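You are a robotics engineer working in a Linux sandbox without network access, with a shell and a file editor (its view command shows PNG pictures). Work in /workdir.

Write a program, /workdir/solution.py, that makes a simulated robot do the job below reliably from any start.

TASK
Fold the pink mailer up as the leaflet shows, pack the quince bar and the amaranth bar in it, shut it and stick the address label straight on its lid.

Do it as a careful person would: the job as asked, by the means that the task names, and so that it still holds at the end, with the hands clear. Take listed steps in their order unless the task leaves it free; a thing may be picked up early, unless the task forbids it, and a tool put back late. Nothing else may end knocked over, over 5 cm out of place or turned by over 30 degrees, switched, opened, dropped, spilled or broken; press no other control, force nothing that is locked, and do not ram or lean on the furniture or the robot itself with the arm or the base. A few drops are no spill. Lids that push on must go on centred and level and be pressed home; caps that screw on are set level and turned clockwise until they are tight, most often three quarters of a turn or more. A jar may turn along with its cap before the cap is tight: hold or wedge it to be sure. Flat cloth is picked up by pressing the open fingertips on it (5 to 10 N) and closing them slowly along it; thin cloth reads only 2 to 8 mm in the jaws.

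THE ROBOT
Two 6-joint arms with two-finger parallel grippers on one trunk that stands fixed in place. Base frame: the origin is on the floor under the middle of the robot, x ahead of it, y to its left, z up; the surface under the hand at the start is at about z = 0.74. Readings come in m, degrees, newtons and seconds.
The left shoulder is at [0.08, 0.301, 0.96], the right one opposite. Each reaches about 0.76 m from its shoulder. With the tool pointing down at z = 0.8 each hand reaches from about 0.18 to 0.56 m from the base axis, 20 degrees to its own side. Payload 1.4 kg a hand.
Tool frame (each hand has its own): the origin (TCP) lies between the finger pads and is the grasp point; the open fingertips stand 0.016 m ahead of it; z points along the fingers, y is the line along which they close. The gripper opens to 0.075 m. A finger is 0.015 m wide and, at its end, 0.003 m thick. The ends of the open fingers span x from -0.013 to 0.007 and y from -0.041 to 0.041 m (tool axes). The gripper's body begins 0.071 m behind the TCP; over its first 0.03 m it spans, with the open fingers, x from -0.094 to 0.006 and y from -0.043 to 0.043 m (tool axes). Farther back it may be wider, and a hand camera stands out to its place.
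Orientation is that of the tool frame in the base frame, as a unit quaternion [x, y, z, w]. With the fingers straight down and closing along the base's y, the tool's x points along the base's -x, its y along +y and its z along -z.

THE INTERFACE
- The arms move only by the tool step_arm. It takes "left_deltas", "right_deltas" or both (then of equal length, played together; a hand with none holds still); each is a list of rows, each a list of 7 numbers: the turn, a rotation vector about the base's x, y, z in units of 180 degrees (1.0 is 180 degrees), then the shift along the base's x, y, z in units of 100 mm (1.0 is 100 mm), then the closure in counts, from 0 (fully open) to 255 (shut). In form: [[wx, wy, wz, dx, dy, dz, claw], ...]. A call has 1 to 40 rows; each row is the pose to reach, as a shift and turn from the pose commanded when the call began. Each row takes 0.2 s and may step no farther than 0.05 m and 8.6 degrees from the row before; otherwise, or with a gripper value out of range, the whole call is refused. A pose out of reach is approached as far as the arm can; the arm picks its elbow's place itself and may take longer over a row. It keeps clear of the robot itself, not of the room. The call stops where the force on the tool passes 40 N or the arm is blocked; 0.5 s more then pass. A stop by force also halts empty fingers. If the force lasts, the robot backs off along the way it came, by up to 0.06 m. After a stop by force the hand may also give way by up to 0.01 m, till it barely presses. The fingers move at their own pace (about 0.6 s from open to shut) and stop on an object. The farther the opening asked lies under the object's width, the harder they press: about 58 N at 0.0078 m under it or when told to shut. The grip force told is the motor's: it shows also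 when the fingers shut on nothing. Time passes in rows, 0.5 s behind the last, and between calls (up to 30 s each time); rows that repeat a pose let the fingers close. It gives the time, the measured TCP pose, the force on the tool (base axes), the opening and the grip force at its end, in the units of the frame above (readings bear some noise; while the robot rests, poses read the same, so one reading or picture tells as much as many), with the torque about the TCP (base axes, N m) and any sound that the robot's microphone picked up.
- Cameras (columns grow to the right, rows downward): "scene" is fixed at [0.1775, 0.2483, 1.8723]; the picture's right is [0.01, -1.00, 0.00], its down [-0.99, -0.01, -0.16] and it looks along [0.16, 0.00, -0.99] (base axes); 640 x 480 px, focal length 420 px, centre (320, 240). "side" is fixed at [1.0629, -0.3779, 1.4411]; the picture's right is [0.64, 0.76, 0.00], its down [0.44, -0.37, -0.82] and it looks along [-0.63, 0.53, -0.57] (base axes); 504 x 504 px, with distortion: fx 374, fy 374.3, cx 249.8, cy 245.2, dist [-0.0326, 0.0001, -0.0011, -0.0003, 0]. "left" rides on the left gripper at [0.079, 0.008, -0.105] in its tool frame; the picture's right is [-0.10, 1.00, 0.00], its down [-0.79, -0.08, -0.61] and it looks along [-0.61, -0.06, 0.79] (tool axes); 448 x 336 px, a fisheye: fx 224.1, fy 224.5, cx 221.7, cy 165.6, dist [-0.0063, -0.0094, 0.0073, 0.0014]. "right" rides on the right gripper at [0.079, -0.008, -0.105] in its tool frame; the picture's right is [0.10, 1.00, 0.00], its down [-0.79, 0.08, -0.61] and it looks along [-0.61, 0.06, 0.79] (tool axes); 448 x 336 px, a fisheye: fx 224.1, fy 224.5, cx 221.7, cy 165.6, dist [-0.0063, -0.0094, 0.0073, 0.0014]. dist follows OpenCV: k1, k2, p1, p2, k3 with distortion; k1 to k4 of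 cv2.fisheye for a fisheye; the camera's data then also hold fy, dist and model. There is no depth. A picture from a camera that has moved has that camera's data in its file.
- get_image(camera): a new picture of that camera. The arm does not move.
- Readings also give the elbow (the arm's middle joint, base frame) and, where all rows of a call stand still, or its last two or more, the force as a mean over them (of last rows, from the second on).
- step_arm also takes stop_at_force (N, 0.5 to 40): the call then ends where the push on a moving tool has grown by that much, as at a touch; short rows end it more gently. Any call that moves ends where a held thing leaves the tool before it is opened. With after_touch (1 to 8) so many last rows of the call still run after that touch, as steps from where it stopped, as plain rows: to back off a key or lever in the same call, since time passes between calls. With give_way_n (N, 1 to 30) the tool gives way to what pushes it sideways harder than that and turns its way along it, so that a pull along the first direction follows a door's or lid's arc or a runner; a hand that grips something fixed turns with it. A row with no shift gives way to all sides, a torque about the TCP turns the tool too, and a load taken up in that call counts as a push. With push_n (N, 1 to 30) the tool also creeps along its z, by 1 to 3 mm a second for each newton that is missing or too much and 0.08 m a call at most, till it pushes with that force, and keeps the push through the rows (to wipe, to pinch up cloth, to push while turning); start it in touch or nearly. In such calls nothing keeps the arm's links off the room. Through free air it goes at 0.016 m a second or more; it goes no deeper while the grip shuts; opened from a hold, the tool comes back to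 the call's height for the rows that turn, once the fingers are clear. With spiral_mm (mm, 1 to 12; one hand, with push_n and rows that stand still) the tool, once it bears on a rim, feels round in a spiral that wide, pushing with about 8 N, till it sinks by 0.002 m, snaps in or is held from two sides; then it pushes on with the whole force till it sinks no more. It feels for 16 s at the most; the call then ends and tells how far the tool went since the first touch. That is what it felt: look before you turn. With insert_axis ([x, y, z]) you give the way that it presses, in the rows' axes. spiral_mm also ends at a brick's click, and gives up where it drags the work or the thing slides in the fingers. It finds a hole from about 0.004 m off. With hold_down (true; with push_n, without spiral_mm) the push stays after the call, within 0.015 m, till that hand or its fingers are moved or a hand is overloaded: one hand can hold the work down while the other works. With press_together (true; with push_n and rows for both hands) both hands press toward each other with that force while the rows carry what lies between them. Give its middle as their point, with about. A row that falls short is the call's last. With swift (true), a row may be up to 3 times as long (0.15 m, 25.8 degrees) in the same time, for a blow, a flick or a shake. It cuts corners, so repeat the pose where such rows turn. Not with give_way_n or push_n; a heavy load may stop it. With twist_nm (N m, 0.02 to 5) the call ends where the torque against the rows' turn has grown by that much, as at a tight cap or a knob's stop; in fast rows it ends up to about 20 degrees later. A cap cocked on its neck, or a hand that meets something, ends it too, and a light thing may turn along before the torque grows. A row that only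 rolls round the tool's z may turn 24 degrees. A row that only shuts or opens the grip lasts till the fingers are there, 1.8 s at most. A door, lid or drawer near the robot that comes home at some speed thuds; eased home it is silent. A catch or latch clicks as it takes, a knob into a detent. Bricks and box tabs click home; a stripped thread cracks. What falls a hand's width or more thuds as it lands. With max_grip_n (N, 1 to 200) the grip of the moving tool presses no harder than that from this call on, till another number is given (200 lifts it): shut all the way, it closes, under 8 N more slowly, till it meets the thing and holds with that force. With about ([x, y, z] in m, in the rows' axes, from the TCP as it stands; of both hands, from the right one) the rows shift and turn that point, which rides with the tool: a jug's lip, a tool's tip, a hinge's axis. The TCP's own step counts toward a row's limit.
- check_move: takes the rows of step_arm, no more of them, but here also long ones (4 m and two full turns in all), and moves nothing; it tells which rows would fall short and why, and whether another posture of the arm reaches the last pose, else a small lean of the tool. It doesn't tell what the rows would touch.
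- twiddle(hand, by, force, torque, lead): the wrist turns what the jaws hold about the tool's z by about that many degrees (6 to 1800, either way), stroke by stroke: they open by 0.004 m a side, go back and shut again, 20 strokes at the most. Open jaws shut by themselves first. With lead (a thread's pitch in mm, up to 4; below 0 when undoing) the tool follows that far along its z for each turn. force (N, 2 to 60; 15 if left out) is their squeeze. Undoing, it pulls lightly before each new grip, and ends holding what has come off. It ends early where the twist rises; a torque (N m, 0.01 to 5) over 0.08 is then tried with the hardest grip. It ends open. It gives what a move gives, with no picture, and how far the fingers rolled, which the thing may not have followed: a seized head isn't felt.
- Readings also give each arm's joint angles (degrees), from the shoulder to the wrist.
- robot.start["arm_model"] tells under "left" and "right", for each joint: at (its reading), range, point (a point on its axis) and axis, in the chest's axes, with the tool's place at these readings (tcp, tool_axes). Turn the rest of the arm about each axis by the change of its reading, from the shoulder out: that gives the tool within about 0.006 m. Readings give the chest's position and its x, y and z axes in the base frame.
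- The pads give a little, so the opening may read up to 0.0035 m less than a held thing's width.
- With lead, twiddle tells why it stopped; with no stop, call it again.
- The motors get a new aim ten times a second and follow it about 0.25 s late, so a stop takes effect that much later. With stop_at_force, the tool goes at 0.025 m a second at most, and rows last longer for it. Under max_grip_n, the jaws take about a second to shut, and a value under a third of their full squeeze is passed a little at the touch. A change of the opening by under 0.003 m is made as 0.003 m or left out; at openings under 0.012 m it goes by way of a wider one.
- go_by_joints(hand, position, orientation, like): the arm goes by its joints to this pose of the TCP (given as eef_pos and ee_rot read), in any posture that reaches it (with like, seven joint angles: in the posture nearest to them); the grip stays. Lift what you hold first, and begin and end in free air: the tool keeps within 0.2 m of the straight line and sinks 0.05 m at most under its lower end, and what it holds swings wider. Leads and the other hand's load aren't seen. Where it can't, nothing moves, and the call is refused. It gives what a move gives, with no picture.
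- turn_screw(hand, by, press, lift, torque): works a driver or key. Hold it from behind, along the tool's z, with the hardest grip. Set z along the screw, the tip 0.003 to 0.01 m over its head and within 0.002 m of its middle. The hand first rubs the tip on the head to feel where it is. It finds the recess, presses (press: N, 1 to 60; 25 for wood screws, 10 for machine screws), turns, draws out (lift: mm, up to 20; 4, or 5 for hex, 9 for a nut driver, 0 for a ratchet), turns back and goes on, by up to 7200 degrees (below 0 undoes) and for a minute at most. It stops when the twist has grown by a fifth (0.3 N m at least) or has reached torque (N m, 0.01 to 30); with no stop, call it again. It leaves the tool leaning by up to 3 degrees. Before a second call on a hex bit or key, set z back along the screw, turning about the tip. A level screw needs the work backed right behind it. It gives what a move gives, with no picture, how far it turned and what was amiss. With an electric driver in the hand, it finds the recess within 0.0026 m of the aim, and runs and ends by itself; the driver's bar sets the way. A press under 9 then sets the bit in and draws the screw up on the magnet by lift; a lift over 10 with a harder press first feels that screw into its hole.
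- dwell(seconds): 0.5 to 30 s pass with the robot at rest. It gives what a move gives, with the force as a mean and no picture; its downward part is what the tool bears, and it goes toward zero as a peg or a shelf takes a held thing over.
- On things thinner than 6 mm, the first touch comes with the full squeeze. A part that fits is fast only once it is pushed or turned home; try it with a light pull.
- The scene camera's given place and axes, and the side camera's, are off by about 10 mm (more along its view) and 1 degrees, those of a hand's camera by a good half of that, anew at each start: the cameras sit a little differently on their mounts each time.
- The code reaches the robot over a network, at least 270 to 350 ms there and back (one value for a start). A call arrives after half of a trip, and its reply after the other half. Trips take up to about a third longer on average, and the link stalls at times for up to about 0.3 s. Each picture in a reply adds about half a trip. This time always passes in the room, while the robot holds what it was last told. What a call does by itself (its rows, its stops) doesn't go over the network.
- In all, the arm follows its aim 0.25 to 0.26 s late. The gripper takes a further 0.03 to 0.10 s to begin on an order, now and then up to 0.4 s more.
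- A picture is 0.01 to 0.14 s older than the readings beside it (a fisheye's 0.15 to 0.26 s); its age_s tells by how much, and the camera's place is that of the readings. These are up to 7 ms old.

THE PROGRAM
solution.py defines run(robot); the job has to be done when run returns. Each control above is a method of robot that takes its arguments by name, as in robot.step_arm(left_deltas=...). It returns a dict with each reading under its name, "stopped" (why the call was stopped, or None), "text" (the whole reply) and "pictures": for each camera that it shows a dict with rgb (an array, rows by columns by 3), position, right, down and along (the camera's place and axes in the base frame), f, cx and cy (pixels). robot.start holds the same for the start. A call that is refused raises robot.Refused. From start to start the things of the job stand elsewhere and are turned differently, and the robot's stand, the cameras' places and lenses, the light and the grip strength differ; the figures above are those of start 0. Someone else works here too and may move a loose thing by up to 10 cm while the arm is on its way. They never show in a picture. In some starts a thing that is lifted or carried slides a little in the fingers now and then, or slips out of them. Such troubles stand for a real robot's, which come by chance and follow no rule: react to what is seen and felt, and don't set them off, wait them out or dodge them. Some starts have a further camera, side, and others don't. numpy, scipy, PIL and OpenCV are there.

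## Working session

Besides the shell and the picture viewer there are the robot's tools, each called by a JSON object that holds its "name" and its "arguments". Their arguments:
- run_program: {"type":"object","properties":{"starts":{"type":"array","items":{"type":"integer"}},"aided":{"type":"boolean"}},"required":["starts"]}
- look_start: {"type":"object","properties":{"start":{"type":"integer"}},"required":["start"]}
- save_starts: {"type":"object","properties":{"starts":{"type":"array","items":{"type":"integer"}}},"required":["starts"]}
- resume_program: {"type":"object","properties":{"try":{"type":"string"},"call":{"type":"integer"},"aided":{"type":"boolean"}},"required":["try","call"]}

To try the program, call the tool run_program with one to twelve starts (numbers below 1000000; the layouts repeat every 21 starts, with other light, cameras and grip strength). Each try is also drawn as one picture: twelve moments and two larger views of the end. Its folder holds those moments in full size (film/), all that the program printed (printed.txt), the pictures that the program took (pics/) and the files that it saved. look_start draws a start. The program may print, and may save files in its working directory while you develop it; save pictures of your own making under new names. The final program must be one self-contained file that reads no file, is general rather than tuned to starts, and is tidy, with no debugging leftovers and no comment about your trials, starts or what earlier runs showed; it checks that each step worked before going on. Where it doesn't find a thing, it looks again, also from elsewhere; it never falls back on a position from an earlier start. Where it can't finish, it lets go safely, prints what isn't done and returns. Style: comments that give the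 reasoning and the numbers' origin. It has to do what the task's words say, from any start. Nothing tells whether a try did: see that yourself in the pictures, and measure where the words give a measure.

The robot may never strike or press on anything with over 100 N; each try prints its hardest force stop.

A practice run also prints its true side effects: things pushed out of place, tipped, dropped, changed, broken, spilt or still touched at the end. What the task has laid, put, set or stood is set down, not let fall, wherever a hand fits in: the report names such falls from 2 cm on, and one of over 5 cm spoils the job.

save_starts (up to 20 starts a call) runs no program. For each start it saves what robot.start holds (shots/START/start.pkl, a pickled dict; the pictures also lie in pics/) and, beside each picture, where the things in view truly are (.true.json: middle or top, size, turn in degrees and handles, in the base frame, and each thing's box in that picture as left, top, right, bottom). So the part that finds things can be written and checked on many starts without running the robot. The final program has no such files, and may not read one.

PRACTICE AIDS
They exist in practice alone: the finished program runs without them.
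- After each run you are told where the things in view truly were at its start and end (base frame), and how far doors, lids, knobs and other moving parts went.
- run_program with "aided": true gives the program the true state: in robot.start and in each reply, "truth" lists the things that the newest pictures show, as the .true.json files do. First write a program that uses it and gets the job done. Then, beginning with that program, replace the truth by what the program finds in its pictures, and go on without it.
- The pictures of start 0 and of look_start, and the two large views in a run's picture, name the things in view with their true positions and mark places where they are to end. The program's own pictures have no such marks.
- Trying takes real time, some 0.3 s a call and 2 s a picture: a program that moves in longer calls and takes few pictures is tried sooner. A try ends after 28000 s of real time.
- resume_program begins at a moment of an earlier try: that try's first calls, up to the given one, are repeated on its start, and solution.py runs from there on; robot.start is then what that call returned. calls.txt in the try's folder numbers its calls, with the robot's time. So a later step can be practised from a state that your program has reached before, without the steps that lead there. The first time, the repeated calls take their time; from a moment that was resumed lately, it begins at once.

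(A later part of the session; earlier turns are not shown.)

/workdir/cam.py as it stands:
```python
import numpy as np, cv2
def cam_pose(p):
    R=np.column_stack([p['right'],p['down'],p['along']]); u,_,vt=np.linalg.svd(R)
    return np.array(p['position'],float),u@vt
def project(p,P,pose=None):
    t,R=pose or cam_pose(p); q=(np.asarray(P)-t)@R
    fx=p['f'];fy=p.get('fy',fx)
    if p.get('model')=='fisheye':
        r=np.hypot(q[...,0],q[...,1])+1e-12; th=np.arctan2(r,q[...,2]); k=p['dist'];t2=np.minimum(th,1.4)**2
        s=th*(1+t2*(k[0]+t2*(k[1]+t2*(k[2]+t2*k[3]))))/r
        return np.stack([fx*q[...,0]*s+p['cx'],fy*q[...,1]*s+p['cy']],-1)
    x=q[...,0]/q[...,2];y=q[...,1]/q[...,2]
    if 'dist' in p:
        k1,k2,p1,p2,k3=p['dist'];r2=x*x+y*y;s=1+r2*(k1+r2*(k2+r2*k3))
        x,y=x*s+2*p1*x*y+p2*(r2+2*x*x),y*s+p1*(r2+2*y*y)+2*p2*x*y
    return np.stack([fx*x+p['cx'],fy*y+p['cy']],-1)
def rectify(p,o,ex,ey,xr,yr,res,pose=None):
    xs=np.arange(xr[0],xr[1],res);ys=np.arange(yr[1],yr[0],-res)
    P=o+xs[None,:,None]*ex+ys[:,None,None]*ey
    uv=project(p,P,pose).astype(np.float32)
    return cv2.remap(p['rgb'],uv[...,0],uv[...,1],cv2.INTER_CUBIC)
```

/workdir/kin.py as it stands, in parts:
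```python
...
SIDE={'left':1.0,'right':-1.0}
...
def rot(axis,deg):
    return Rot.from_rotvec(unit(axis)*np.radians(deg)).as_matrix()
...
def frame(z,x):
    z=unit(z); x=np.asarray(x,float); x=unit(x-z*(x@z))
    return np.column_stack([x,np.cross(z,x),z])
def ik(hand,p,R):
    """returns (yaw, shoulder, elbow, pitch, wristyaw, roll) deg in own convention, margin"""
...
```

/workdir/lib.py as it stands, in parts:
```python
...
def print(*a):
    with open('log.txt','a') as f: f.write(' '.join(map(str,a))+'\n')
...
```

View /workdir/tmp/m.png

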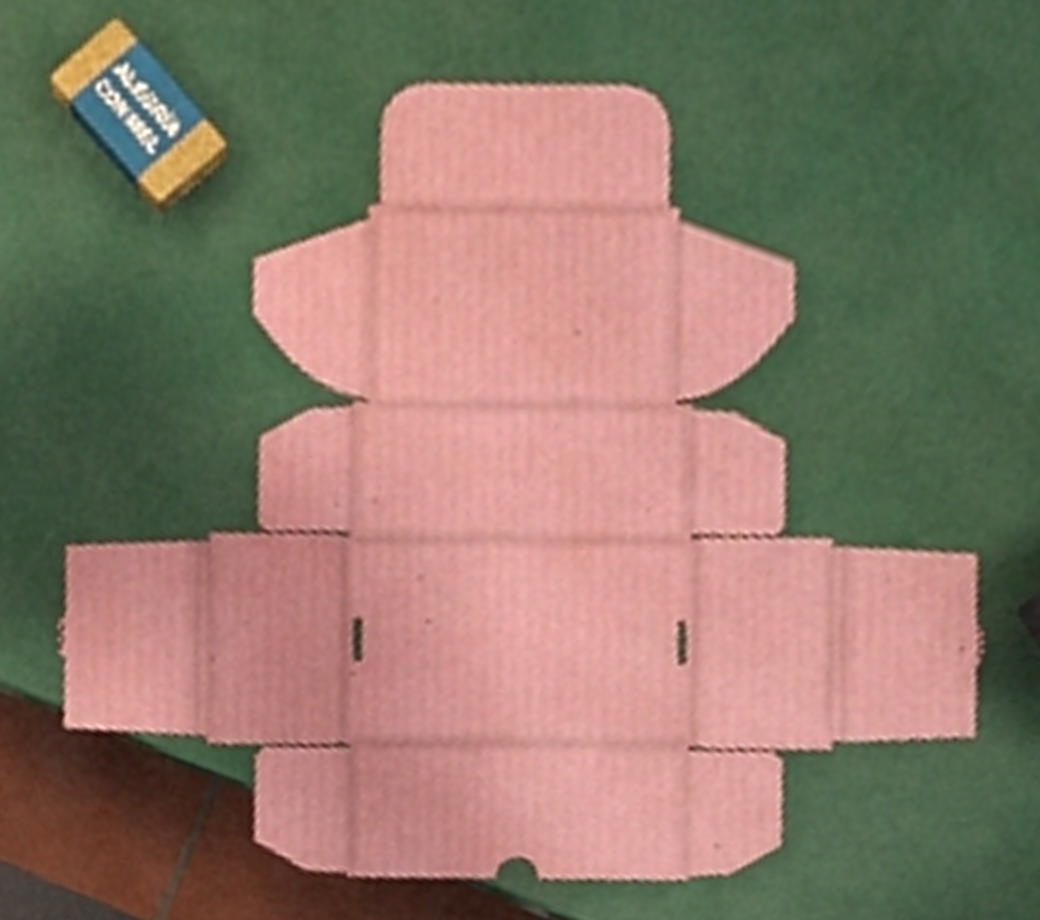

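```bash
cd /workdir; cat > model.py <<'E'
import numpy as np, cv2
from kin import *
from cam import *
TABLE=0.74; CARD=0.003
def _mirror(pts): return [(-x,y) for x,y in pts]
def _sym(pts): return pts+_mirror(pts)[::-1]
EAR=[(85,53.5),(127,54.5),(131,58),(131,101),(106,115),(85,116.5)]
WING=[(77,120.5),(88,122),(98,126),(115,139),(127,153),(135,167),(135,190),(77,212)]
# name: parent, hinge point (mm), hinge axis, outline (mm)
PANELS={'base':(None,(0,0),X,_sym([(88.3,-51.5),(88.3,51.5)])),
 'front':('base',(0,-51.5),-X,_sym([(0,-107.7),(5.5,-109.2),(9.5,-113.2),(11,-118.7),(85,-118.7),(85,-51.5)])[:-1]),
 'back':('base',(0,51.5),X,_sym([(85,51.5),(85,119.4)])),
 'lid':('back',(0,119.4),X,_sym([(77,119.4),(77,218.9)])),
 'tuck':('lid',(0,218.9),X,_sym([(72,218.9),(72,260),(69.3,270),(62,277.3),(52,280)]))}
for _n,_s in (('L',-1),('R',1)):
    _m=lambda pts:[(_s*x,y) for x,y in pts]
    PANELS['outer'+_n]=('base',(_s*88.3,0),-_s*Y,_m([(88.3,-52.5),(156.4,-52.5),(156.4,52.5),(88.3,52.5)]))
    PANELS['top'+_n]=('outer'+_n,(_s*156.4,0),-_s*Y,_m([(156.4,-48),(163,-48),(163,48),(156.4,48)]))
    PANELS['inner'+_n]=('top'+_n,(_s*163,0),-_s*Y,_m([(163,-48),(228.5,-46),(228.5,46),(163,48)]))
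    PANELS['fear'+_n]=('front',(_s*85,0),-_s*Y,_m([(x,-y) for x,y in EAR]))
    PANELS['bear'+_n]=('back',(_s*85,0),-_s*Y,_m(EAR))
    PANELS['wing'+_n]=('lid',(_s*77,0),-_s*Y,_m(WING))
def _samples(poly,step=6):
    poly=np.array(poly,float)
    if np.sum(poly[:,0]*np.roll(poly[:,1],-1)-poly[:,1]*np.roll(poly[:,0],-1))<0: poly=poly[::-1]
    P,T=[],[]
    for a,b in zip(poly,np.roll(poly,-1,0)):
        L=np.linalg.norm(b-a); n=max(1,int(round(L/step)))
        for k in range(n): P.append(a+(b-a)*(k+.5)/n); T.append((b-a)/L)
    return np.c_[np.array(P)/1000,np.zeros(len(P))],np.c_[T,np.zeros(len(T))]
SAMPLES={k:_samples(v[3]) for k,v in PANELS.items()}
def panel_poses(st):
    out={}
    for k,(par,h,ax,_) in PANELS.items():
        if par is None: out[k]=(rot(Z,st['yaw']),np.array([st['x'],st['y'],TABLE+CARD/2+st.get('z',0)])); continue
        R,t=out[par]; a=st.get(k,0); h=np.array([*h,0])/1000
        r=rot(ax,a) if a else np.eye(3)
        out[k]=(R@r,t+R@(h-r@h))
    return out
def draw_mask(pic,pose,st,sc=2):
    h,w=pic['rgb'].shape[:2]; m=np.zeros((h*sc,w*sc),np.uint8)
    for k,(R,t) in panel_poses(st).items():
        for dz in (-CARD/2,CARD/2):
            poly=np.array(PANELS[k][3],float)/1000
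            d=np.concatenate([np.linspace(a,b,max(1,int(np.linalg.norm(b-a)/.012)),endpoint=False) for a,b in zip(poly,np.roll(poly,-1,0))])
            uv=project(pic,np.c_[d,np.full(len(d),dz)]@R.T+t,pose)
            cv2.fillPoly(m,[np.round((np.clip(uv,-2000,2000)*sc+(sc-1)/2)*8).astype(np.int32)],1,shift=3)
    return m
def classify(pic):
    if 'pink' not in pic:
        f=cv2.GaussianBlur(pic['rgb'].astype(np.float32),(0,0),0.7); s=f.sum(2)+30
        r,g,b=f[...,0],f[...,1],f[...,2]
        pic['f32']=f
        pic['pink']=((r-g)/s>0.045)&((b-g)/s>-0.025)&(s>190)
        pic['open']=(((g-r)/s>0.03)&((g-b)/s>0.015))|(((r-g)/s>0.1)&((b-g)/s<-0.03))
    return pic
def silhouette(pic,pose,st):
    """model points on the outline as seen: panel names, local points, image normals"""
    m=draw_mask(pic,pose,st); h,w=pic['rgb'].shape[:2]; names,loc,nor,uvs=[],[],[],[]
    for k,(R,t) in panel_poses(st).items():
        P,T=SAMPLES[k]
        pr=lambda Q:project(pic,Q@R.T+t,pose)
        u=pr(P); tn=pr(P+T*1e-3)-u; tn/=np.linalg.norm(tn,axis=1,keepdims=True)+1e-9
        n=np.c_[tn[:,1],-tn[:,0]]
        n*=np.sign(((pr(P+np.cross(T,Z)*1e-3)-u)*n).sum(1))[:,None]
        P=P+np.sign(((pr(P+Z*1e-3)-u)*n).sum(1))[:,None]*Z*CARD/2
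        u=pr(P); ok=(u[:,0]>3)&(u[:,0]<w-4)&(u[:,1]>3)&(u[:,1]<h-4)
        for d in (1.5,4):
            o=np.round((u+n*d)*2+.5).astype(int)
            ok&=m[np.clip(o[:,1],0,2*h-1),np.clip(o[:,0],0,2*w-1)]==0
        names+=[k]*ok.sum(); loc.append(P[ok]); nor.append(n[ok]); uvs.append(u[ok])
    return np.array(names),np.concatenate(loc),np.concatenate(nor),np.concatenate(uvs)
def find_edges(pic,u,n,reach):
    """signed distance along n to nearest pink->open change; nan where none"""
    classify(pic)
    if len(u)==0: return np.zeros(0)
    ts=np.arange(-reach-5,reach+5.01,0.5); q=(u[:,None]+ts[None,:,None]*n[:,None]).astype(np.float32)
    get=lambda im,i=cv2.INTER_NEAREST:cv2.remap(im,q[...,0],q[...,1],i)
    pk=get(pic['pink'].astype(np.uint8))>0; op=get(pic['open'].astype(np.uint8))>0; col=get(pic['f32'],cv2.INTER_LINEAR)
    i=np.arange(10,len(ts)-10)
    c=pk[:,i]&~pk[:,i+1]&pk[:,i-4]&(op[:,i+4]|op[:,i+6])&~pk[:,i+5]
    cost=np.where(c,np.abs(ts[i]),1e9); j=i[cost.argmin(1)]; found=cost.min(1)<1e8
    w=col[np.arange(len(u))[:,None],j[:,None]+np.arange(-6,7)]
    a,b=w[:,0],w[:,-1]; d=a-b
    al=np.clip(((w-b[:,None])*d[:,None]).sum(2)/((d*d).sum(1)[:,None]+1e-6),0,1)
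    return np.where(found,ts[j]-3+0.5*(al.sum(1)-0.5),np.nan)
def world_points(st,names,loc):
    P=np.empty_like(loc)
    for k,(R,t) in panel_poses(st).items():
        i=names==k
        if i.any(): P[i]=loc[i]@R.T+t
    return P
def overlay(pic,pose,st,sc=2):
    im=cv2.resize(pic['rgb'][...,::-1],None,fx=sc,fy=sc,interpolation=cv2.INTER_CUBIC)
    for k,(R,t) in panel_poses(st).items():
        for u in project(pic,SAMPLES[k][0]@R.T+t,pose):
            cv2.circle(im,tuple(np.round(np.clip(u,-999,2000)*sc+(sc-1)/2).astype(int).tolist()),1,(255,255,0),-1)
    return im
E
cat > tmp/cal1.py <<'E'
import sys,pickle,glob; sys.path.insert(0,'/workdir')
from model import *
from scipy.optimize import least_squares
np.set_printoptions(suppress=True,precision=2,linewidth=200)
def moved(pose,v): return pose[0]+v[:3]/1000, Rot.from_rotvec(np.radians(v[3:])).as_matrix()@pose[1]
def fitcam(pic,st):
    pose0=cam_pose(pic); v=np.zeros(6)
    for reach in (25,25,18,12,8,5,3,3):
        nm,loc,n,u=silhouette(pic,moved(pose0,v),st); d=find_edges(pic,u,n,reach); ok=~np.isnan(d)
        P=world_points(st,nm,loc)[ok]; tg=u[ok]+n[ok]*d[ok,None]
        f=lambda v:np.r_[((project(pic,P,moved(pose0,v))-tg)*n[ok]).sum(1),v/[15,15,15,4,4,4]*reach/6]
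        v=least_squares(f,v,loss='soft_l1',f_scale=reach/6).x
    return moved(pose0,v),v,f(v)[:-6],nm[ok],loc[ok],n[ok]
if __name__=='__main__':
    st=dict(x=0.3746,y=-0.0192,yaw=-68.0); out=[]
    for f in sorted(glob.glob('runs/007_start2/c_*.pkl'))+['runs/007_start2/scene.pkl']:
        pic,l,T=pickle.load(open(f,'rb'))
        pose,v,r,nm,loc,n=fitcam(pic,st); h='left' if 'left' in f else 'right'
        print(f[-12:-4],v,len(r),np.std(r).round(2),np.mean(r).round(2)); out.append((f,pose,r,nm,loc,n))
    pickle.dump(out,open('tmp/cal1.pkl','wb'))
    # mean rectified picture
    acc=0;W=0
    for f,pose,*_ in out[:-1]:
        pic=pickle.load(open(f,'rb'))[0]; classify(pic); R=rot(Z,st['yaw'])
        a=(pic,np.array([st['x'],st['y'],0.743]),R[:,0],R[:,1],(-0.25,0.25),(-0.13,0.29),0.0004,pose)
        im=rectify(*a).astype(float)
        good=cv2.erode(cv2.morphologyEx((pic['pink']|pic['open']).astype(np.uint8),cv2.MORPH_CLOSE,np.ones((7,7))),np.ones((5,5)))
        w=rectify(dict(pic,rgb=good.astype(np.float32)),*a[1:]).clip(0,1)
        xs=np.arange(-0.25,0.25,0.0004);ys=np.arange(0.29,-0.13,-0.0004)
        D=np.linalg.norm(a[1]+xs[None,:,None]*R[:,0]+ys[:,None,None]*R[:,1]-pose[0],axis=2)
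        w=w/D**8; acc=acc+im*w[...,None]; W=W+w
    im=(acc/(W[...,None]+1e-9)).astype(np.uint8)[...,::-1].copy()
    for k,v in PANELS.items():
        for x,y in v[3]: cv2.circle(im,(int(round((x+250)/.4)),int(round((290-y)/.4))),2,(255,0,0),-1)
    cv2.imwrite('tmp/m.png',im)
E
time python3 tmp/cal1.py | awk 'NR%3==0'
```

```text
_left_02 [ 1.53  5.98  4.71  0.43  0.85 -0.55] 136 0.27 0.01
_left_05 [ 2.75  4.33  6.73 -0.25  0.28 -0.12] 102 0.28 0.02
_left_08 [-1.86  7.77 -0.28  1.39  1.47 -0.97] 147 0.22 0.02
_left_11 [-3.75  9.57  1.34 -0.9   0.86 -0.75] 196 0.29 0.05
_left_14 [-2.33  9.61  2.28  0.49  1.16 -1.34] 160 0.23 0.01
_left_17 [-7.13  0.4   3.64  0.18  1.1  -1.11] 101 0.38 0.06
_left_20 [-2.16  3.19  3.6   0.91  1.33 -0.68] 199 0.41 0.1
right_01 [-0.7   2.06 -4.52 -2.49 -1.39  1.17] 210 0.48 0.13
right_04 [-1.55  0.26 -1.83 -1.61 -1.05  2.39] 195 0.44 0.14
right_07 [-0.42 -2.34 -2.77 -0.83 -1.64  2.15] 121 0.32 0.06
right_10 [ 1.46 -1.25  0.12 -1.63 -0.67  2.06] 197 0.34 0.12
right_13 [-0.84  7.13 -3.45 -2.32 -1.01  1.77] 191 0.31 0.06
right_16 [-0.26  3.98  0.03 -0.99 -1.28  1.91] 167 0.4 0.04
right_19 [-0.57 -1.9  -1.71 -0.95 -1.09  1.99] 173 0.49 0.05
t2/scene [ -0.13 -11.92  -2.88   0.64  -0.48   0.67] 270 0.27 -0.01
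real	0m14.396s
user	0m14.176s
sys	0m1.081s
```

View /workdir/tmp/m.png

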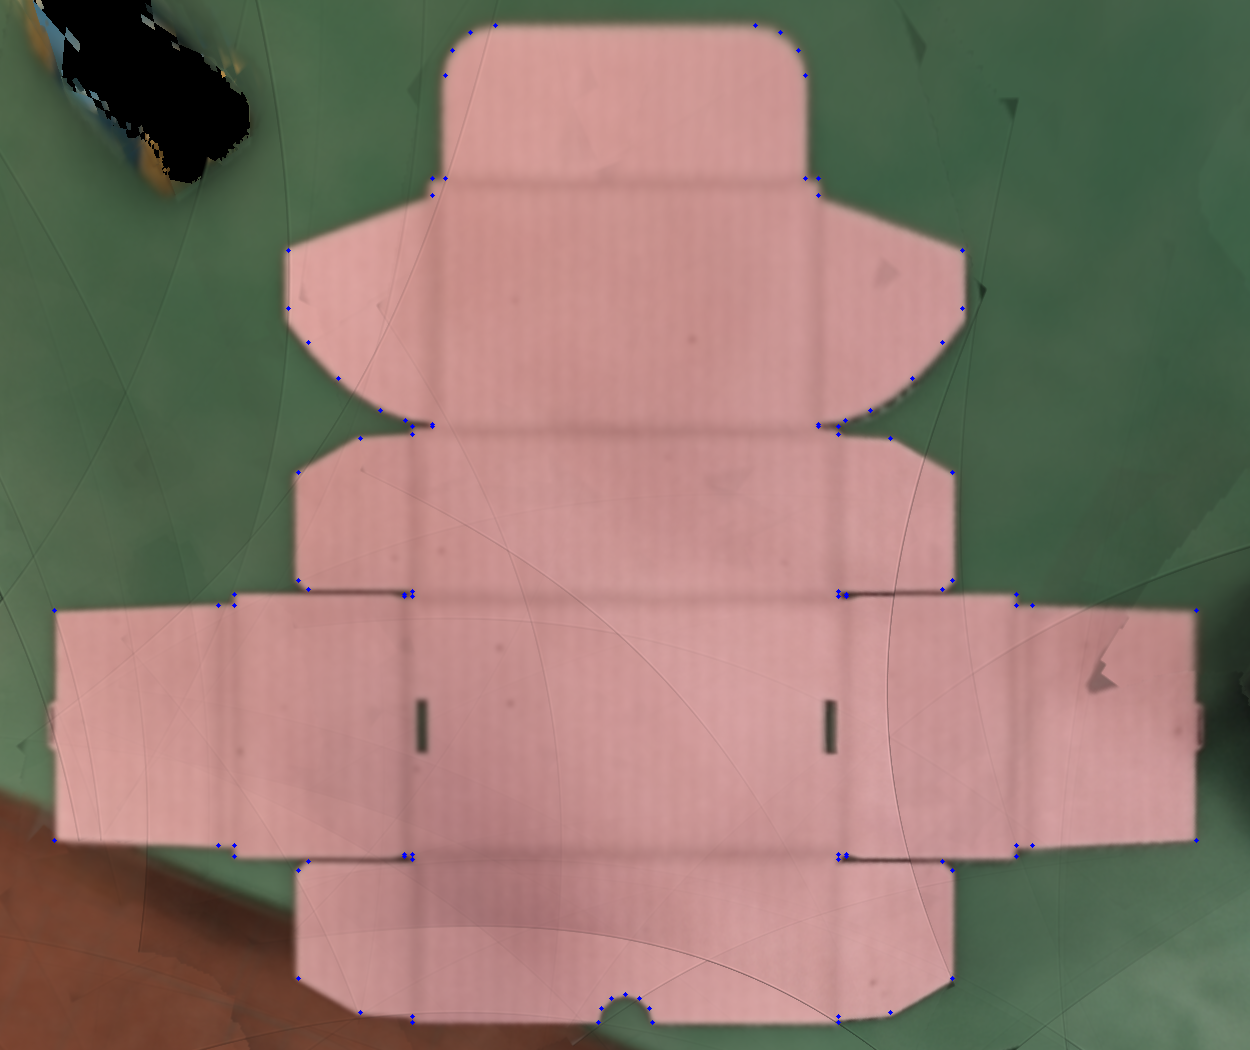

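```bash
cd /workdir; python3 - <<'E'
s=open('model.py').read()
s=s.replace("EAR=[(85,53.5),(127,54.5),(131,58),(131,101),(106,115),(85,116.5)]","EAR=[(85,54),(128,54.5),(131.8,58),(131.8,101.5),(106,115.5),(85,117)]")
s=s.replace("WING=[(77,120.5),(88,122),(98,126),(115,139),(127,153),(135,167),(135,190),(77,212)]","WING=[(77,120.5),(88,121.5),(98,125),(115,138),(127,151),(136,162),(136,190),(77,211.5)]")
s=s.replace("[(72,218.9),(72,260),(69.3,270),(62,277.3),(52,280)]","[(73,218.9),(73,260),(70.3,270),(63,277.3),(53,280)]").replace("(228.5,-46),(228.5,46)","(228.2,-46),(228.2,46)").replace("(88.3,-52.5),(156.4,-52.5),(156.4,52.5),(88.3,52.5)","(88.3,-53),(156.4,-53),(156.4,53),(88.3,53)")
open('model.py','w').write(s)
s=open('kin.py').read()
s=s.replace("LIM=",'''def chain(hand,q):
    """joint axes, points on them, and the tool's pose for angles q (deg, as ik gives)"""
    p=np.array([0.06,0.3*SIDE[hand],0.96]); R=np.eye(3); A=[];P=[]
    for off,ax,a in (((0,0,0),Z,q[0]),((.02,0,0),Y,q[1]),((0,0,.264),Y,q[2]-90),((.245,0,.06),Y,q[3]),((.074,0,0),Z,q[4]),((0,0,0),X,q[5])):
        p=p+R@off; A.append(R@ax); P.append(p); R=R@rot(ax,a)
    return np.array(A),np.array(P),p+R@[.1663,0,-.044],R@np.column_stack([-Z,Y,X])
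LIM=''',1)
open('kin.py','w').write(s)
E
python3 tmp/cal1.py | awk 'NR%9==0'
cat > tmp/cal2.py <<'E'
import sys,pickle,glob; sys.path.insert(0,'/workdir')
from model import *
np.set_printoptions(suppress=True,precision=2,linewidth=200)
out=pickle.load(open('tmp/cal1.pkl','rb'))[:-1]
def grav(A,P,p,R):
    m=[(1.47,(P[1]+P[2])/2,1),(0.98,(P[2]+P[3])/2,2),(0.47,(P[3]+P[4])/2,3),(0.4,P[4]+0.02*R[:,2],4),(0.7,P[4]+0.085*R[:,2],5)]
    return np.array([sum(A[j]@np.cross(c-P[j],-9.81*w*Z) for w,c,k in m if k>=j) for j in range(6)])
for h in ('left','right'):
    rows=[];qp=None
    for f,pose,*_ in out:
        if h not in f: continue
        pic,l,T=pickle.load(open(f,'rb')); p=np.array(l[h+'_eef_pos']);R=Rot.from_quat(l[h+'_ee_rot']).as_matrix()
        q=ik(h,p,R); A,P,p2,R2=chain(h,q); assert np.abs(p2-p).max()<1e-4 and np.abs(R2-R).max()<1e-4
        c,Rc=cam_pose(pic)
        e=np.r_[(pose[0]-c)*1000,np.degrees(Rot.from_matrix(pose[1]@Rc.T).as_rotvec())]
        J=np.vstack([np.cross(A,c-P).T*17.45,A.T]); M=np.kron(np.eye(2),R)
        rows.append((e,J,M,grav(A,P,p,R),np.sign(q-qp) if qp is not None else 0*q,q)); qp=q
    W=np.array([1,1,1,4,4,4])
    def fit(name,F,show=False):
        A=np.vstack([F(r)*W[:,None] for r in rows]); b=np.concatenate([r[0]*W for r in rows])
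        x=np.linalg.solve(A.T@A+0.05*np.eye(A.shape[1]),A.T@b); res=((b-A@x).reshape(-1,6)/W)
        print(h,name,'rms',res.std(0),'\n    ',x)
        return res
    print(h,'raw',np.array([r[0] for r in rows]).std(0))
    fit('off',lambda r:np.hstack([r[1],r[2]]))
    fit('grav',lambda r:np.hstack([r[1],r[2],(r[1]*r[3])[:,1:5]]))
    fit('grav+sg',lambda r:np.hstack([r[1],r[2],(r[1]*r[3])[:,1:5],(r[1]*np.tanh(r[3]/0.05))[:,3:5]]))
    res=fit('grav+dir',lambda r:np.hstack([r[1],r[2],(r[1]*r[3])[:,1:5],r[1]*r[4]]))
    res=fit('all',lambda r:np.hstack([r[1],r[2],(r[1]*r[3])[:,1:5],(r[1]*np.tanh(r[3]/0.05))[:,3:5],r[1]*r[4]]))
E
python3 tmp/cal2.py
```

```text
_left_08 [-1.99  7.51 -0.25  1.4   1.44 -1.01] 149 0.31 0.08
_left_17 [-7.65  1.87  6.3  -0.12  1.37 -1.2 ] 100 0.39 0.12
right_04 [-1.89  0.43 -1.4  -1.65 -1.05  2.37] 193 0.54 0.21
right_13 [-0.19  5.14 -3.24 -2.09 -0.91  1.91] 191 0.39 0.15
t2/scene [ 1.27 -6.64 -0.19  0.38 -0.37  0.62] 267 0.29 0.05
left raw [2.62 2.27 2.5  0.72 0.37 0.29]
left off rms [1.61 0.97 1.46 0.3  0.15 0.19] 
     [ 0.95  0.33  0.48  0.43 -1.31  0.38  2.19  0.24 -7.03  0.03 -0.45  1.25]
left grav rms [1.29 1.08 1.41 0.3  0.17 0.18] 
     [ 0.95  0.83 -1.07  0.4  -1.32  0.37  2.22  0.3  -6.47 -0.   -0.44  1.25 -0.06  0.29  0.36  0.65]
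left grav+sg rms [1.29 1.09 1.41 0.3  0.17 0.18] 
     [ 0.95  0.83 -1.07  0.41 -1.31  0.37  2.22  0.3  -6.47 -0.01 -0.44  1.25 -0.06  0.29  0.39  0.76 -0.03 -0.02]
left grav+dir rms [1.21 1.05 1.36 0.29 0.2  0.17] 
     [ 0.95  0.67 -1.02  0.38 -1.36  0.34  2.16  0.38 -6.65 -0.   -0.49  1.29 -0.04  0.28  0.38  0.22 -0.04 -0.02  0.01  0.01 -0.16 -0.03]
left all rms [1.21 1.06 1.36 0.29 0.19 0.17] 
     [ 0.95  0.67 -1.02  0.39 -1.36  0.34  2.15  0.38 -6.65 -0.   -0.49  1.29 -0.04  0.29  0.42  0.15 -0.03  0.01 -0.04 -0.02  0.01  0.01 -0.16 -0.03]
right raw [1.52 2.45 1.54 0.48 0.4  0.33]
right off rms [1.14 0.85 0.82 0.19 0.12 0.15] 
     [ 0.3   0.64 -0.68  0.74 -1.29  0.15  2.79  0.97  0.92 -0.09 -0.53 -2.53]
right grav rms [0.83 0.8  0.54 0.2  0.13 0.15] 
     [ 0.33  1.17 -2.54  0.62 -1.27  0.12  2.65  0.88  0.56 -0.05 -0.55 -2.46 -0.05  0.38  0.04  0.14]
right grav+sg rms [0.82 0.81 0.53 0.19 0.13 0.15] 
     [ 0.33  1.14 -2.55  0.59 -1.28  0.13  2.67  0.87  0.54 -0.05 -0.53 -2.47 -0.05  0.38 -0.01 -0.55  0.05  0.16]
right grav+dir rms [0.79 0.78 0.46 0.2  0.12 0.14] 
     [ 0.33  1.18 -2.07  0.47 -1.29  0.1   2.71  0.95  0.04 -0.04 -0.54 -2.43 -0.05  0.29  0.19 -0.08 -0.03 -0.07 -0.03  0.09 -0.05 -0.07]
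right all rms [0.76 0.79 0.47 0.19 0.13 0.14] 
     [ 0.33  1.16 -2.06  0.41 -1.3   0.11  2.74  0.96  0.01 -0.05 -0.52 -2.45 -0.05  0.29  0.1  -0.61  0.11  0.14 -0.04 -0.08 -0.05  0.09 -0.04 -0.07]
```

```bash
cd /workdir
python3 - <<'E'
import cv2,numpy as np
def g(f,x0,y0,x1,y1,s):
    im=cv2.imread(f)[y0:y1,x0:x1]; im=(255*(im/255.)**0.5).astype(np.uint8)
    return cv2.resize(im,None,fx=s,fy=s,interpolation=cv2.INTER_CUBIC)
a=np.hstack([g('runs/005_start1/g1.png',0,60,140,220,4),g('runs/005_start1/g2.png',0,70,140,230,4),g('runs/005_start1/g3.png',0,60,140,220,4)])
b=np.hstack([g('runs/004_start1/g1r.png',120,120,330,280,3),g('runs/004_start1/blank1.png',50,120,400,280,3)])
cv2.imwrite('tmp/m.png',np.vstack([a,b]))
E
```

```text
(no output)
```

View /workdir/tmp/m.png

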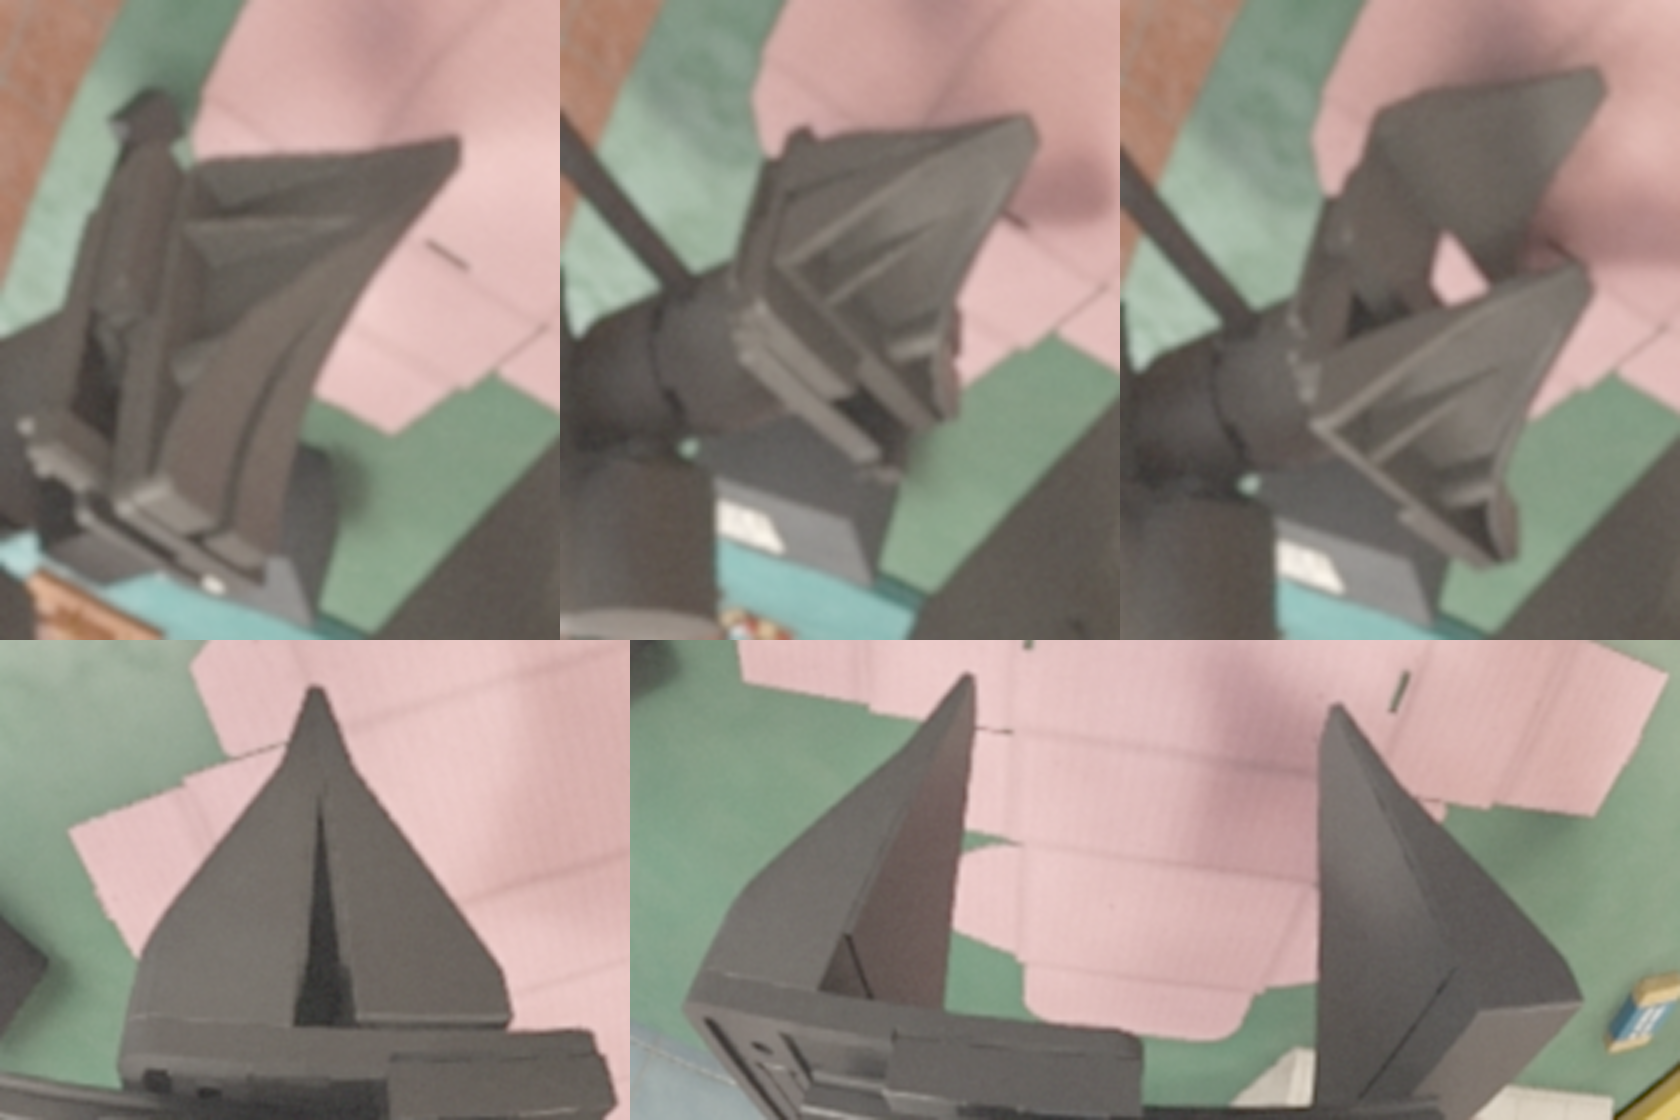

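```bash
cd /workdir; cat >> model.py <<'E'
def fingertips(pics,guess):
    """pixel of each open finger's end, from pictures of one hand camera"""
    g=np.max([p['rgb'].max(2) for p in pics],0).astype(np.float32); out=[]
    for u0,v0 in guess:
        x0,y0=int(u0)-22,int(v0)-22; s=4
        w=cv2.resize(g[y0:y0+60,x0:x0+45],None,fx=s,fy=s,interpolation=cv2.INTER_LINEAR)
        lo,hi=np.percentile(w,4),np.median(w[:30*s])
        n,lab,stt,_=cv2.connectedComponentsWithStats((w<(lo+hi)/2).astype(np.uint8))
        k=1+np.argmax(stt[1:,4]); top=stt[k,1]; xs=np.nonzero(lab[top+2*s]==k)[0]
        out.append([x0+(xs.mean()+.5)/s-.5,y0+top/s-.5])
    return np.array(out)
E
cat > tmp/tips.py <<'E'
import sys,pickle,glob; sys.path.insert(0,'/workdir')
from model import *
np.set_printoptions(suppress=True,precision=4,linewidth=200)
for h,gs in (('left',[(167,137),(291,128)]),('right',[(162,131),(285,141)])):
    U=[]
    for i in range(21):
        d=pickle.load(open(f'shots/{i}/start.pkl','rb')); pic=d['pictures'][h]
        U.append(fingertips([pic],gs).ravel())
    U=np.array(U); med=np.median(U,0); print(h,med,1.48*np.median(abs(U-med),0), 'sep',np.median(U[:,2]-U[:,0]),1.48*np.median(abs(U[:,2]-U[:,0]-np.median(U[:,2]-U[:,0]))))
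    p=np.array(d[h+'_eef_pos']);R=Rot.from_quat(d[h+'_ee_rot']).as_matrix()
    print(' model',project(pic,p+np.array([[0.005,-0.039,0.014],[0.005,0.039,0.014]])@R.T).ravel())
    print(' run7',fingertips([pickle.load(open(f,'rb'))[0] for f in glob.glob(f'runs/007_start2/c_{h}*.pkl')],gs).ravel(),U[2])
    c,Rc=cam_pose(pic); print(' mount',(c-p)@R,(R.T@Rc).T.ravel())
E
python3 tmp/tips.py
```

```text
left [164.375 140.75  284.375 130.25 ] [9.62 6.29 7.03 6.66] sep 120.5 9.435
 model [160.6387 149.4298 282.4573 139.4322]
 run7 [166.625 143.25  282.75  133.25 ] [183.875 114.5   282.75  133.   ]
 mount [ 0.0787  0.0075 -0.1041] [-0.0951  0.9955 -0.002  -0.7883 -0.0765 -0.6105 -0.6079 -0.0565  0.792 ]
right [154.   135.75 276.25 147.75] [4.07 8.51 5.18 9.25] sep 121.75 4.4399999999999995
 model [159.7692 138.8116 281.5527 148.8172]
 run7 [152.25  138.    272.625 147.75 ] [152.125 138.    272.875 147.75 ]
 mount [ 0.0785 -0.0073 -0.1043] [ 0.0978  0.9952 -0.0016 -0.7879  0.0764 -0.6111 -0.608   0.061   0.7916]
```

```bash
cd /workdir; cat > calib.py <<'E'
import numpy as np
from model import *
from scipy.optimize import least_squares
TIPS=np.array([[0.007,-0.039,0.016],[0.007,0.039,0.016]])
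def moved(pose,v): return pose[0]+v[:3]/1000, Rot.from_rotvec(np.radians(v[3:6])).as_matrix()@pose[1]
def apart(a,b): return np.r_[(a[0]-b[0])*1000,np.degrees(Rot.from_matrix(a[1]@b[1].T).as_rotvec())]
def compose(a,b): return a[0]+a[1]@b[0],a[1]@b[1]
def inverse(a): return -a[1].T@a[0],a[1].T
def box_pose(st): return np.array([st['x'],st['y'],TABLE]),rot(Z,st['yaw'])
def weight_torques(A,P,R):
    m=[(1.47,(P[1]+P[2])/2,1),(0.98,(P[2]+P[3])/2,2),(0.47,(P[3]+P[4])/2,3),(0.4,P[4]+0.02*R[:,2],4),(0.7,P[4]+0.085*R[:,2],5)]
    return np.array([sum(A[j]@np.cross(c-P[j],-9.81*w*Z) for w,c,k in m if k>=j) for j in range(6)])
def error_basis(hand,pose):
    q=ik(hand,*pose)
    if q is None: return None
    A,P,p,R=chain(hand,q); J=np.vstack([np.cross(A,p-P).T*17.453,A.T])
    return np.hstack([J,(J*weight_torques(A,P,R))[:,1:5]])
ARM0=np.r_[np.zeros(6),0,0.3,0.2,0.2,np.zeros(6)]
ARMSD=np.r_[1,1.5,2,2,2,2.5,0.05,0.08,0.3,0.3,5,5,5,.6,.6,.6]
def fit_camera(pic,pose0,st,reaches=(25,25,18,12,8,5,3,3)):
    v=np.zeros(6); sd=np.array([15,15,15,4,4,4.])
    for reach in reaches:
        nm,loc,n,u=silhouette(pic,moved(pose0,v),st); d=find_edges(pic,u,n,reach); ok=~np.isnan(d)
        if ok.sum()<20: return None
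        P=world_points(st,nm,loc)[ok]; tg=u[ok]+n[ok]*d[ok,None]
        f=lambda v:np.r_[((project(pic,P,moved(pose0,v))-tg)*n[ok]).sum(1),v/sd*reach/6]
        s=least_squares(f,v,loss='soft_l1',f_scale=reach/6); v=s.x
    return moved(pose0,v),np.linalg.inv(s.jac.T@s.jac),np.median(abs(s.fun[:-6])),ok.sum()
class Calib:
    def __init__(s):
        s.arm={h:ARM0.copy() for h in SIDE}; s.scene=np.zeros(6); s.views=[]; s.tips={}; s.basis={}
    def true(s,h,pose):
        B=error_basis(h,pose)
        if B is None: B=s.basis[h]
        s.basis[h]=B
        return moved(pose,B@s.arm[h][:10])
    def read(s,h,pose):
        r=pose
        for _ in range(2): r=moved(r,apart(pose,s.true(h,r)))
        return r
    def camera(s,cam,pic,tool=None):
        if cam=='scene': return moved(cam_pose(pic),s.scene)
        return compose(s.true(cam,tool),moved(compose(inverse(tool),cam_pose(pic)),s.arm[cam][10:]))
    def add(s,cam,pic,tool,st,**kw):
        r=fit_camera(pic,s.camera(cam,pic,tool),st,**kw)
        if r is None: return None
        pose,C,res,n=r
        C=C*0.8**2+np.diag([.5,.5,.5,.1,.1,.1])**2*(cam!='scene')
        s.views.append(dict(cam=cam,pic=pic,rel=compose(inverse(box_pose(st)),pose),W=np.linalg.cholesky(np.linalg.inv(C)).T,tool=tool,
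            B=None if tool is None else error_basis(cam,tool),mount=cam_pose(pic) if tool is None else compose(inverse(tool),cam_pose(pic))))
        return res,n
    def solve(s,st):
        for h in SIDE:
            v=[w for w in s.views if w['cam']==h]
            if len(v)>=3: s.tips[h]=(v[0],fingertips([w['pic'] for w in v],project(v[0]['pic'],TIPS,v[0]['mount'])))
        def f(x):
            arm={'left':x[9:25],'right':x[25:41]}; B=box_pose(dict(x=x[0]/1000,y=x[1]/1000,yaw=x[2])); r=[]
            for w in s.views:
                if w['cam']=='scene': c=moved(w['mount'],x[3:9])
                else: a=arm[w['cam']]; c=compose(moved(w['tool'],w['B']@a[:10]),moved(w['mount'],a[10:]))
                r.append(w['W']@apart(c,compose(B,w['rel'])))
            for h,(w,u) in s.tips.items(): r.append((project(w['pic'],TIPS,moved(w['mount'],arm[h][10:]))-u).ravel()/1.0)
            return np.concatenate(r+[x[3:9]/[12,12,18,1,1,1],(x[9:25]-ARM0)/ARMSD,(x[25:]-ARM0)/ARMSD])
        x=np.r_[st['x']*1000,st['y']*1000,st['yaw'],s.scene,s.arm['left'],s.arm['right']]
        o=least_squares(f,x,loss='soft_l1',f_scale=2.5,max_nfev=12); x=o.x
        s.scene=x[3:9]; s.arm={'left':x[9:25],'right':x[25:41]}; st.update(x=x[0]/1000,y=x[1]/1000,yaw=x[2])
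        return o
E
cat > tmp/cal3.py <<'E'
import sys,pickle,glob,time; sys.path.insert(0,'/workdir')
from calib import *
np.set_printoptions(suppress=True,precision=2,linewidth=200)
def rd(l,h): return np.array(l[h+'_eef_pos']),Rot.from_quat(l[h+'_ee_rot']).as_matrix()
C=Calib(); st=dict(x=0.3746,y=-0.0192,yaw=-68.0)
C.add('scene',pickle.load(open('runs/007_start2/scene.pkl','rb'))[0],None,st)
for f in sorted(glob.glob('runs/007_start2/c_*.pkl')):
    pic,l,T=pickle.load(open(f,'rb')); h='left' if 'left' in f else 'right'; C.add(h,pic,rd(l,h),st)
V=C.views; test={'left':(np.array([.38,.08,.76]),frame([.2,-.3,-1],-X)),'right':(np.array([.38,-.08,.76]),frame([.2,.3,-1],-X))}
for sel in (V,[V[0]]+V[1::4],[V[0]]+V[2::4],[V[0]]+V[3::4],[V[0]]+V[4::4]):
    D=Calib(); D.views=sel; s2=dict(st); t=time.time(); o=D.solve(s2)
    print(len(sel),round(time.time()-t,1),o.x[:3],np.std(o.fun).round(2),[apart(D.true(h,test[h]),test[h]) for h in SIDE])
    if sel is V:
        print(D.scene,D.arm, o.fun[-46:-38]); pickle.dump((D.arm,D.scene,s2),open('cal_2.pkl','wb'))
E
python3 tmp/cal3.py
```

```text
45 1.1 [374.37 -19.33 -68.21] 4.06 [array([-5.05,  3.96,  3.05, -0.03,  0.48, -0.47]), array([-2.45, -0.66, -2.65, -1.28, -0.5 ,  1.29])]
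[ 0.03 -0.01  0.   -0.2  -0.63  0.14] {'left': array([ 0.31, -0.13, -0.05,  0.36, -0.49,  0.67, -0.11,  0.28,  0.4 ,  0.3 ,  0.01,  0.05, -0.14,  0.33, -0.02,  0.55]), 'right': array([ 0.64,  0.17, -0.14, -0.15, -1.09, -1.04, -0.01,  0.08,  0.28,  0.24,  0.06,  0.2 ,  0.07,  0.08, -0.3 , -1.44])} [-3.82  1.59  1.23  0.84  5.74 -5.52  6.14 -2.29]
12 0.3 [374.51 -19.23 -68.16] 5.02 [array([-6.88,  2.49,  1.09,  0.23,  0.5 , -0.48]), array([-1.69, -0.12, -1.83, -0.45,  0.01,  0.53])]
12 0.3 [374.56 -19.23 -68.11] 4.74 [array([-5.44,  2.36,  4.24,  0.01,  0.07, -0.26]), array([-1.98, -0.68,  1.76, -0.23, -0.25,  0.36])]
12 0.3 [374.49 -19.28 -68.36] 4.14 [array([-6.  ,  3.41,  1.99,  0.21,  0.36, -0.4 ]), array([-2.79, -0.07, -1.19, -0.73, -0.23,  0.99])]
12 0.3 [374.53 -19.27 -68.32] 3.98 [array([-4.6 ,  1.64,  4.66, -0.14,  0.04, -0.36]), array([-1.21,  0.95, -2.05, -0.58, -0.27,  0.89])]
```

```bash
cd /workdir; python3 - <<'E'
s=open('calib.py').read()
s=s.replace("def fit_camera(",'''def gauss_newton(f,x,scale,rounds=4,eps=1e-3):
    """robust least squares; residuals beyond scale count less and less"""
    x=np.array(x,float)
    for _ in range(rounds):
        r=f(x); J=np.column_stack([(f(x+eps*e)-r)/eps for e in np.eye(len(x))]); dx=np.zeros(len(x))
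        for k in range(4):
            w=1/np.sqrt(1+((r+J@dx)/scale)**2); H=J.T@(J*w[:,None]); dx=-np.linalg.solve(H,J.T@(w*r))
        x=x+dx
    return x,r+J@dx,H
def fit_camera(''',1)
s=s.replace("s=least_squares(f,v,loss='soft_l1',f_scale=reach/6); v=s.x","v,r,H=gauss_newton(f,v,reach/6,2)")
s=s.replace("np.linalg.inv(s.jac.T@s.jac),np.median(abs(s.fun[:-6]))","np.linalg.inv(H),np.median(abs(r[:-6]))")
s=s.replace("o=least_squares(f,x,loss='soft_l1',f_scale=2.5,max_nfev=12); x=o.x","x,o,_=gauss_newton(f,x,2.5,3)").replace("from scipy.optimize import least_squares\n","")
open('calib.py','w').write(s)
s=open('tmp/cal3.py').read().replace("o.x[:3]","np.array(list(s2.values()))*[1000,1000,1]").replace("o.fun","o")
open('tmp/cal3.py','w').write(s)
E
python3 tmp/cal3.py
```

```text
45 0.6 [371.97 -18.31 -67.82] 1.38 [array([-5.02,  6.  , -1.26, -0.27,  1.22, -0.52]), array([-0.05, -0.85, -2.27, -1.66, -0.67,  1.96])]
[-1.46 -5.05 -0.21  0.3  -0.37  0.78] {'left': array([ 0.84, -0.09, -0.19,  0.35, -1.26,  1.07, -0.01,  0.24,  0.4 ,  0.81,  2.91, -1.88, -6.1 ,  0.  , -0.52,  0.27]), 'right': array([ 0.61,  0.69, -1.84,  0.59, -1.28, -1.85, -0.03,  0.29,  0.18,  0.15,  3.09,  5.37,  0.77, -0.03, -0.58, -0.4 ])} [-0.03 -1.64  0.05 -1.81 -0.29 -1.51 -0.28 -0.67]
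12 0.2 [369.61 -19.12 -67.88] 0.9 [array([-6.11,  4.08, -1.98, -0.13,  1.31, -0.86]), array([-3.14, -0.91, -0.4 , -1.83, -0.6 ,  1.96])]
12 0.2 [370.47 -18.37 -67.95] 1.32 [array([-6.03,  5.76, -0.07, -0.31,  0.96, -0.74]), array([-2.13, -1.4 , -2.44, -1.6 , -0.76,  1.94])]
12 0.2 [371.72 -16.99 -67.56] 0.84 [array([-4.99,  7.02,  0.67, -0.01,  1.2 , -0.13]), array([-0.26,  0.24, -1.45, -1.62, -0.6 ,  2.17])]
12 0.1 [373.89 -22.26 -68.33] 0.79 [array([-1.25,  1.71,  1.24, -0.68,  1.12, -0.66]), array([ 1.4 , -4.82, -2.47, -1.66, -0.7 ,  1.7 ])]
```

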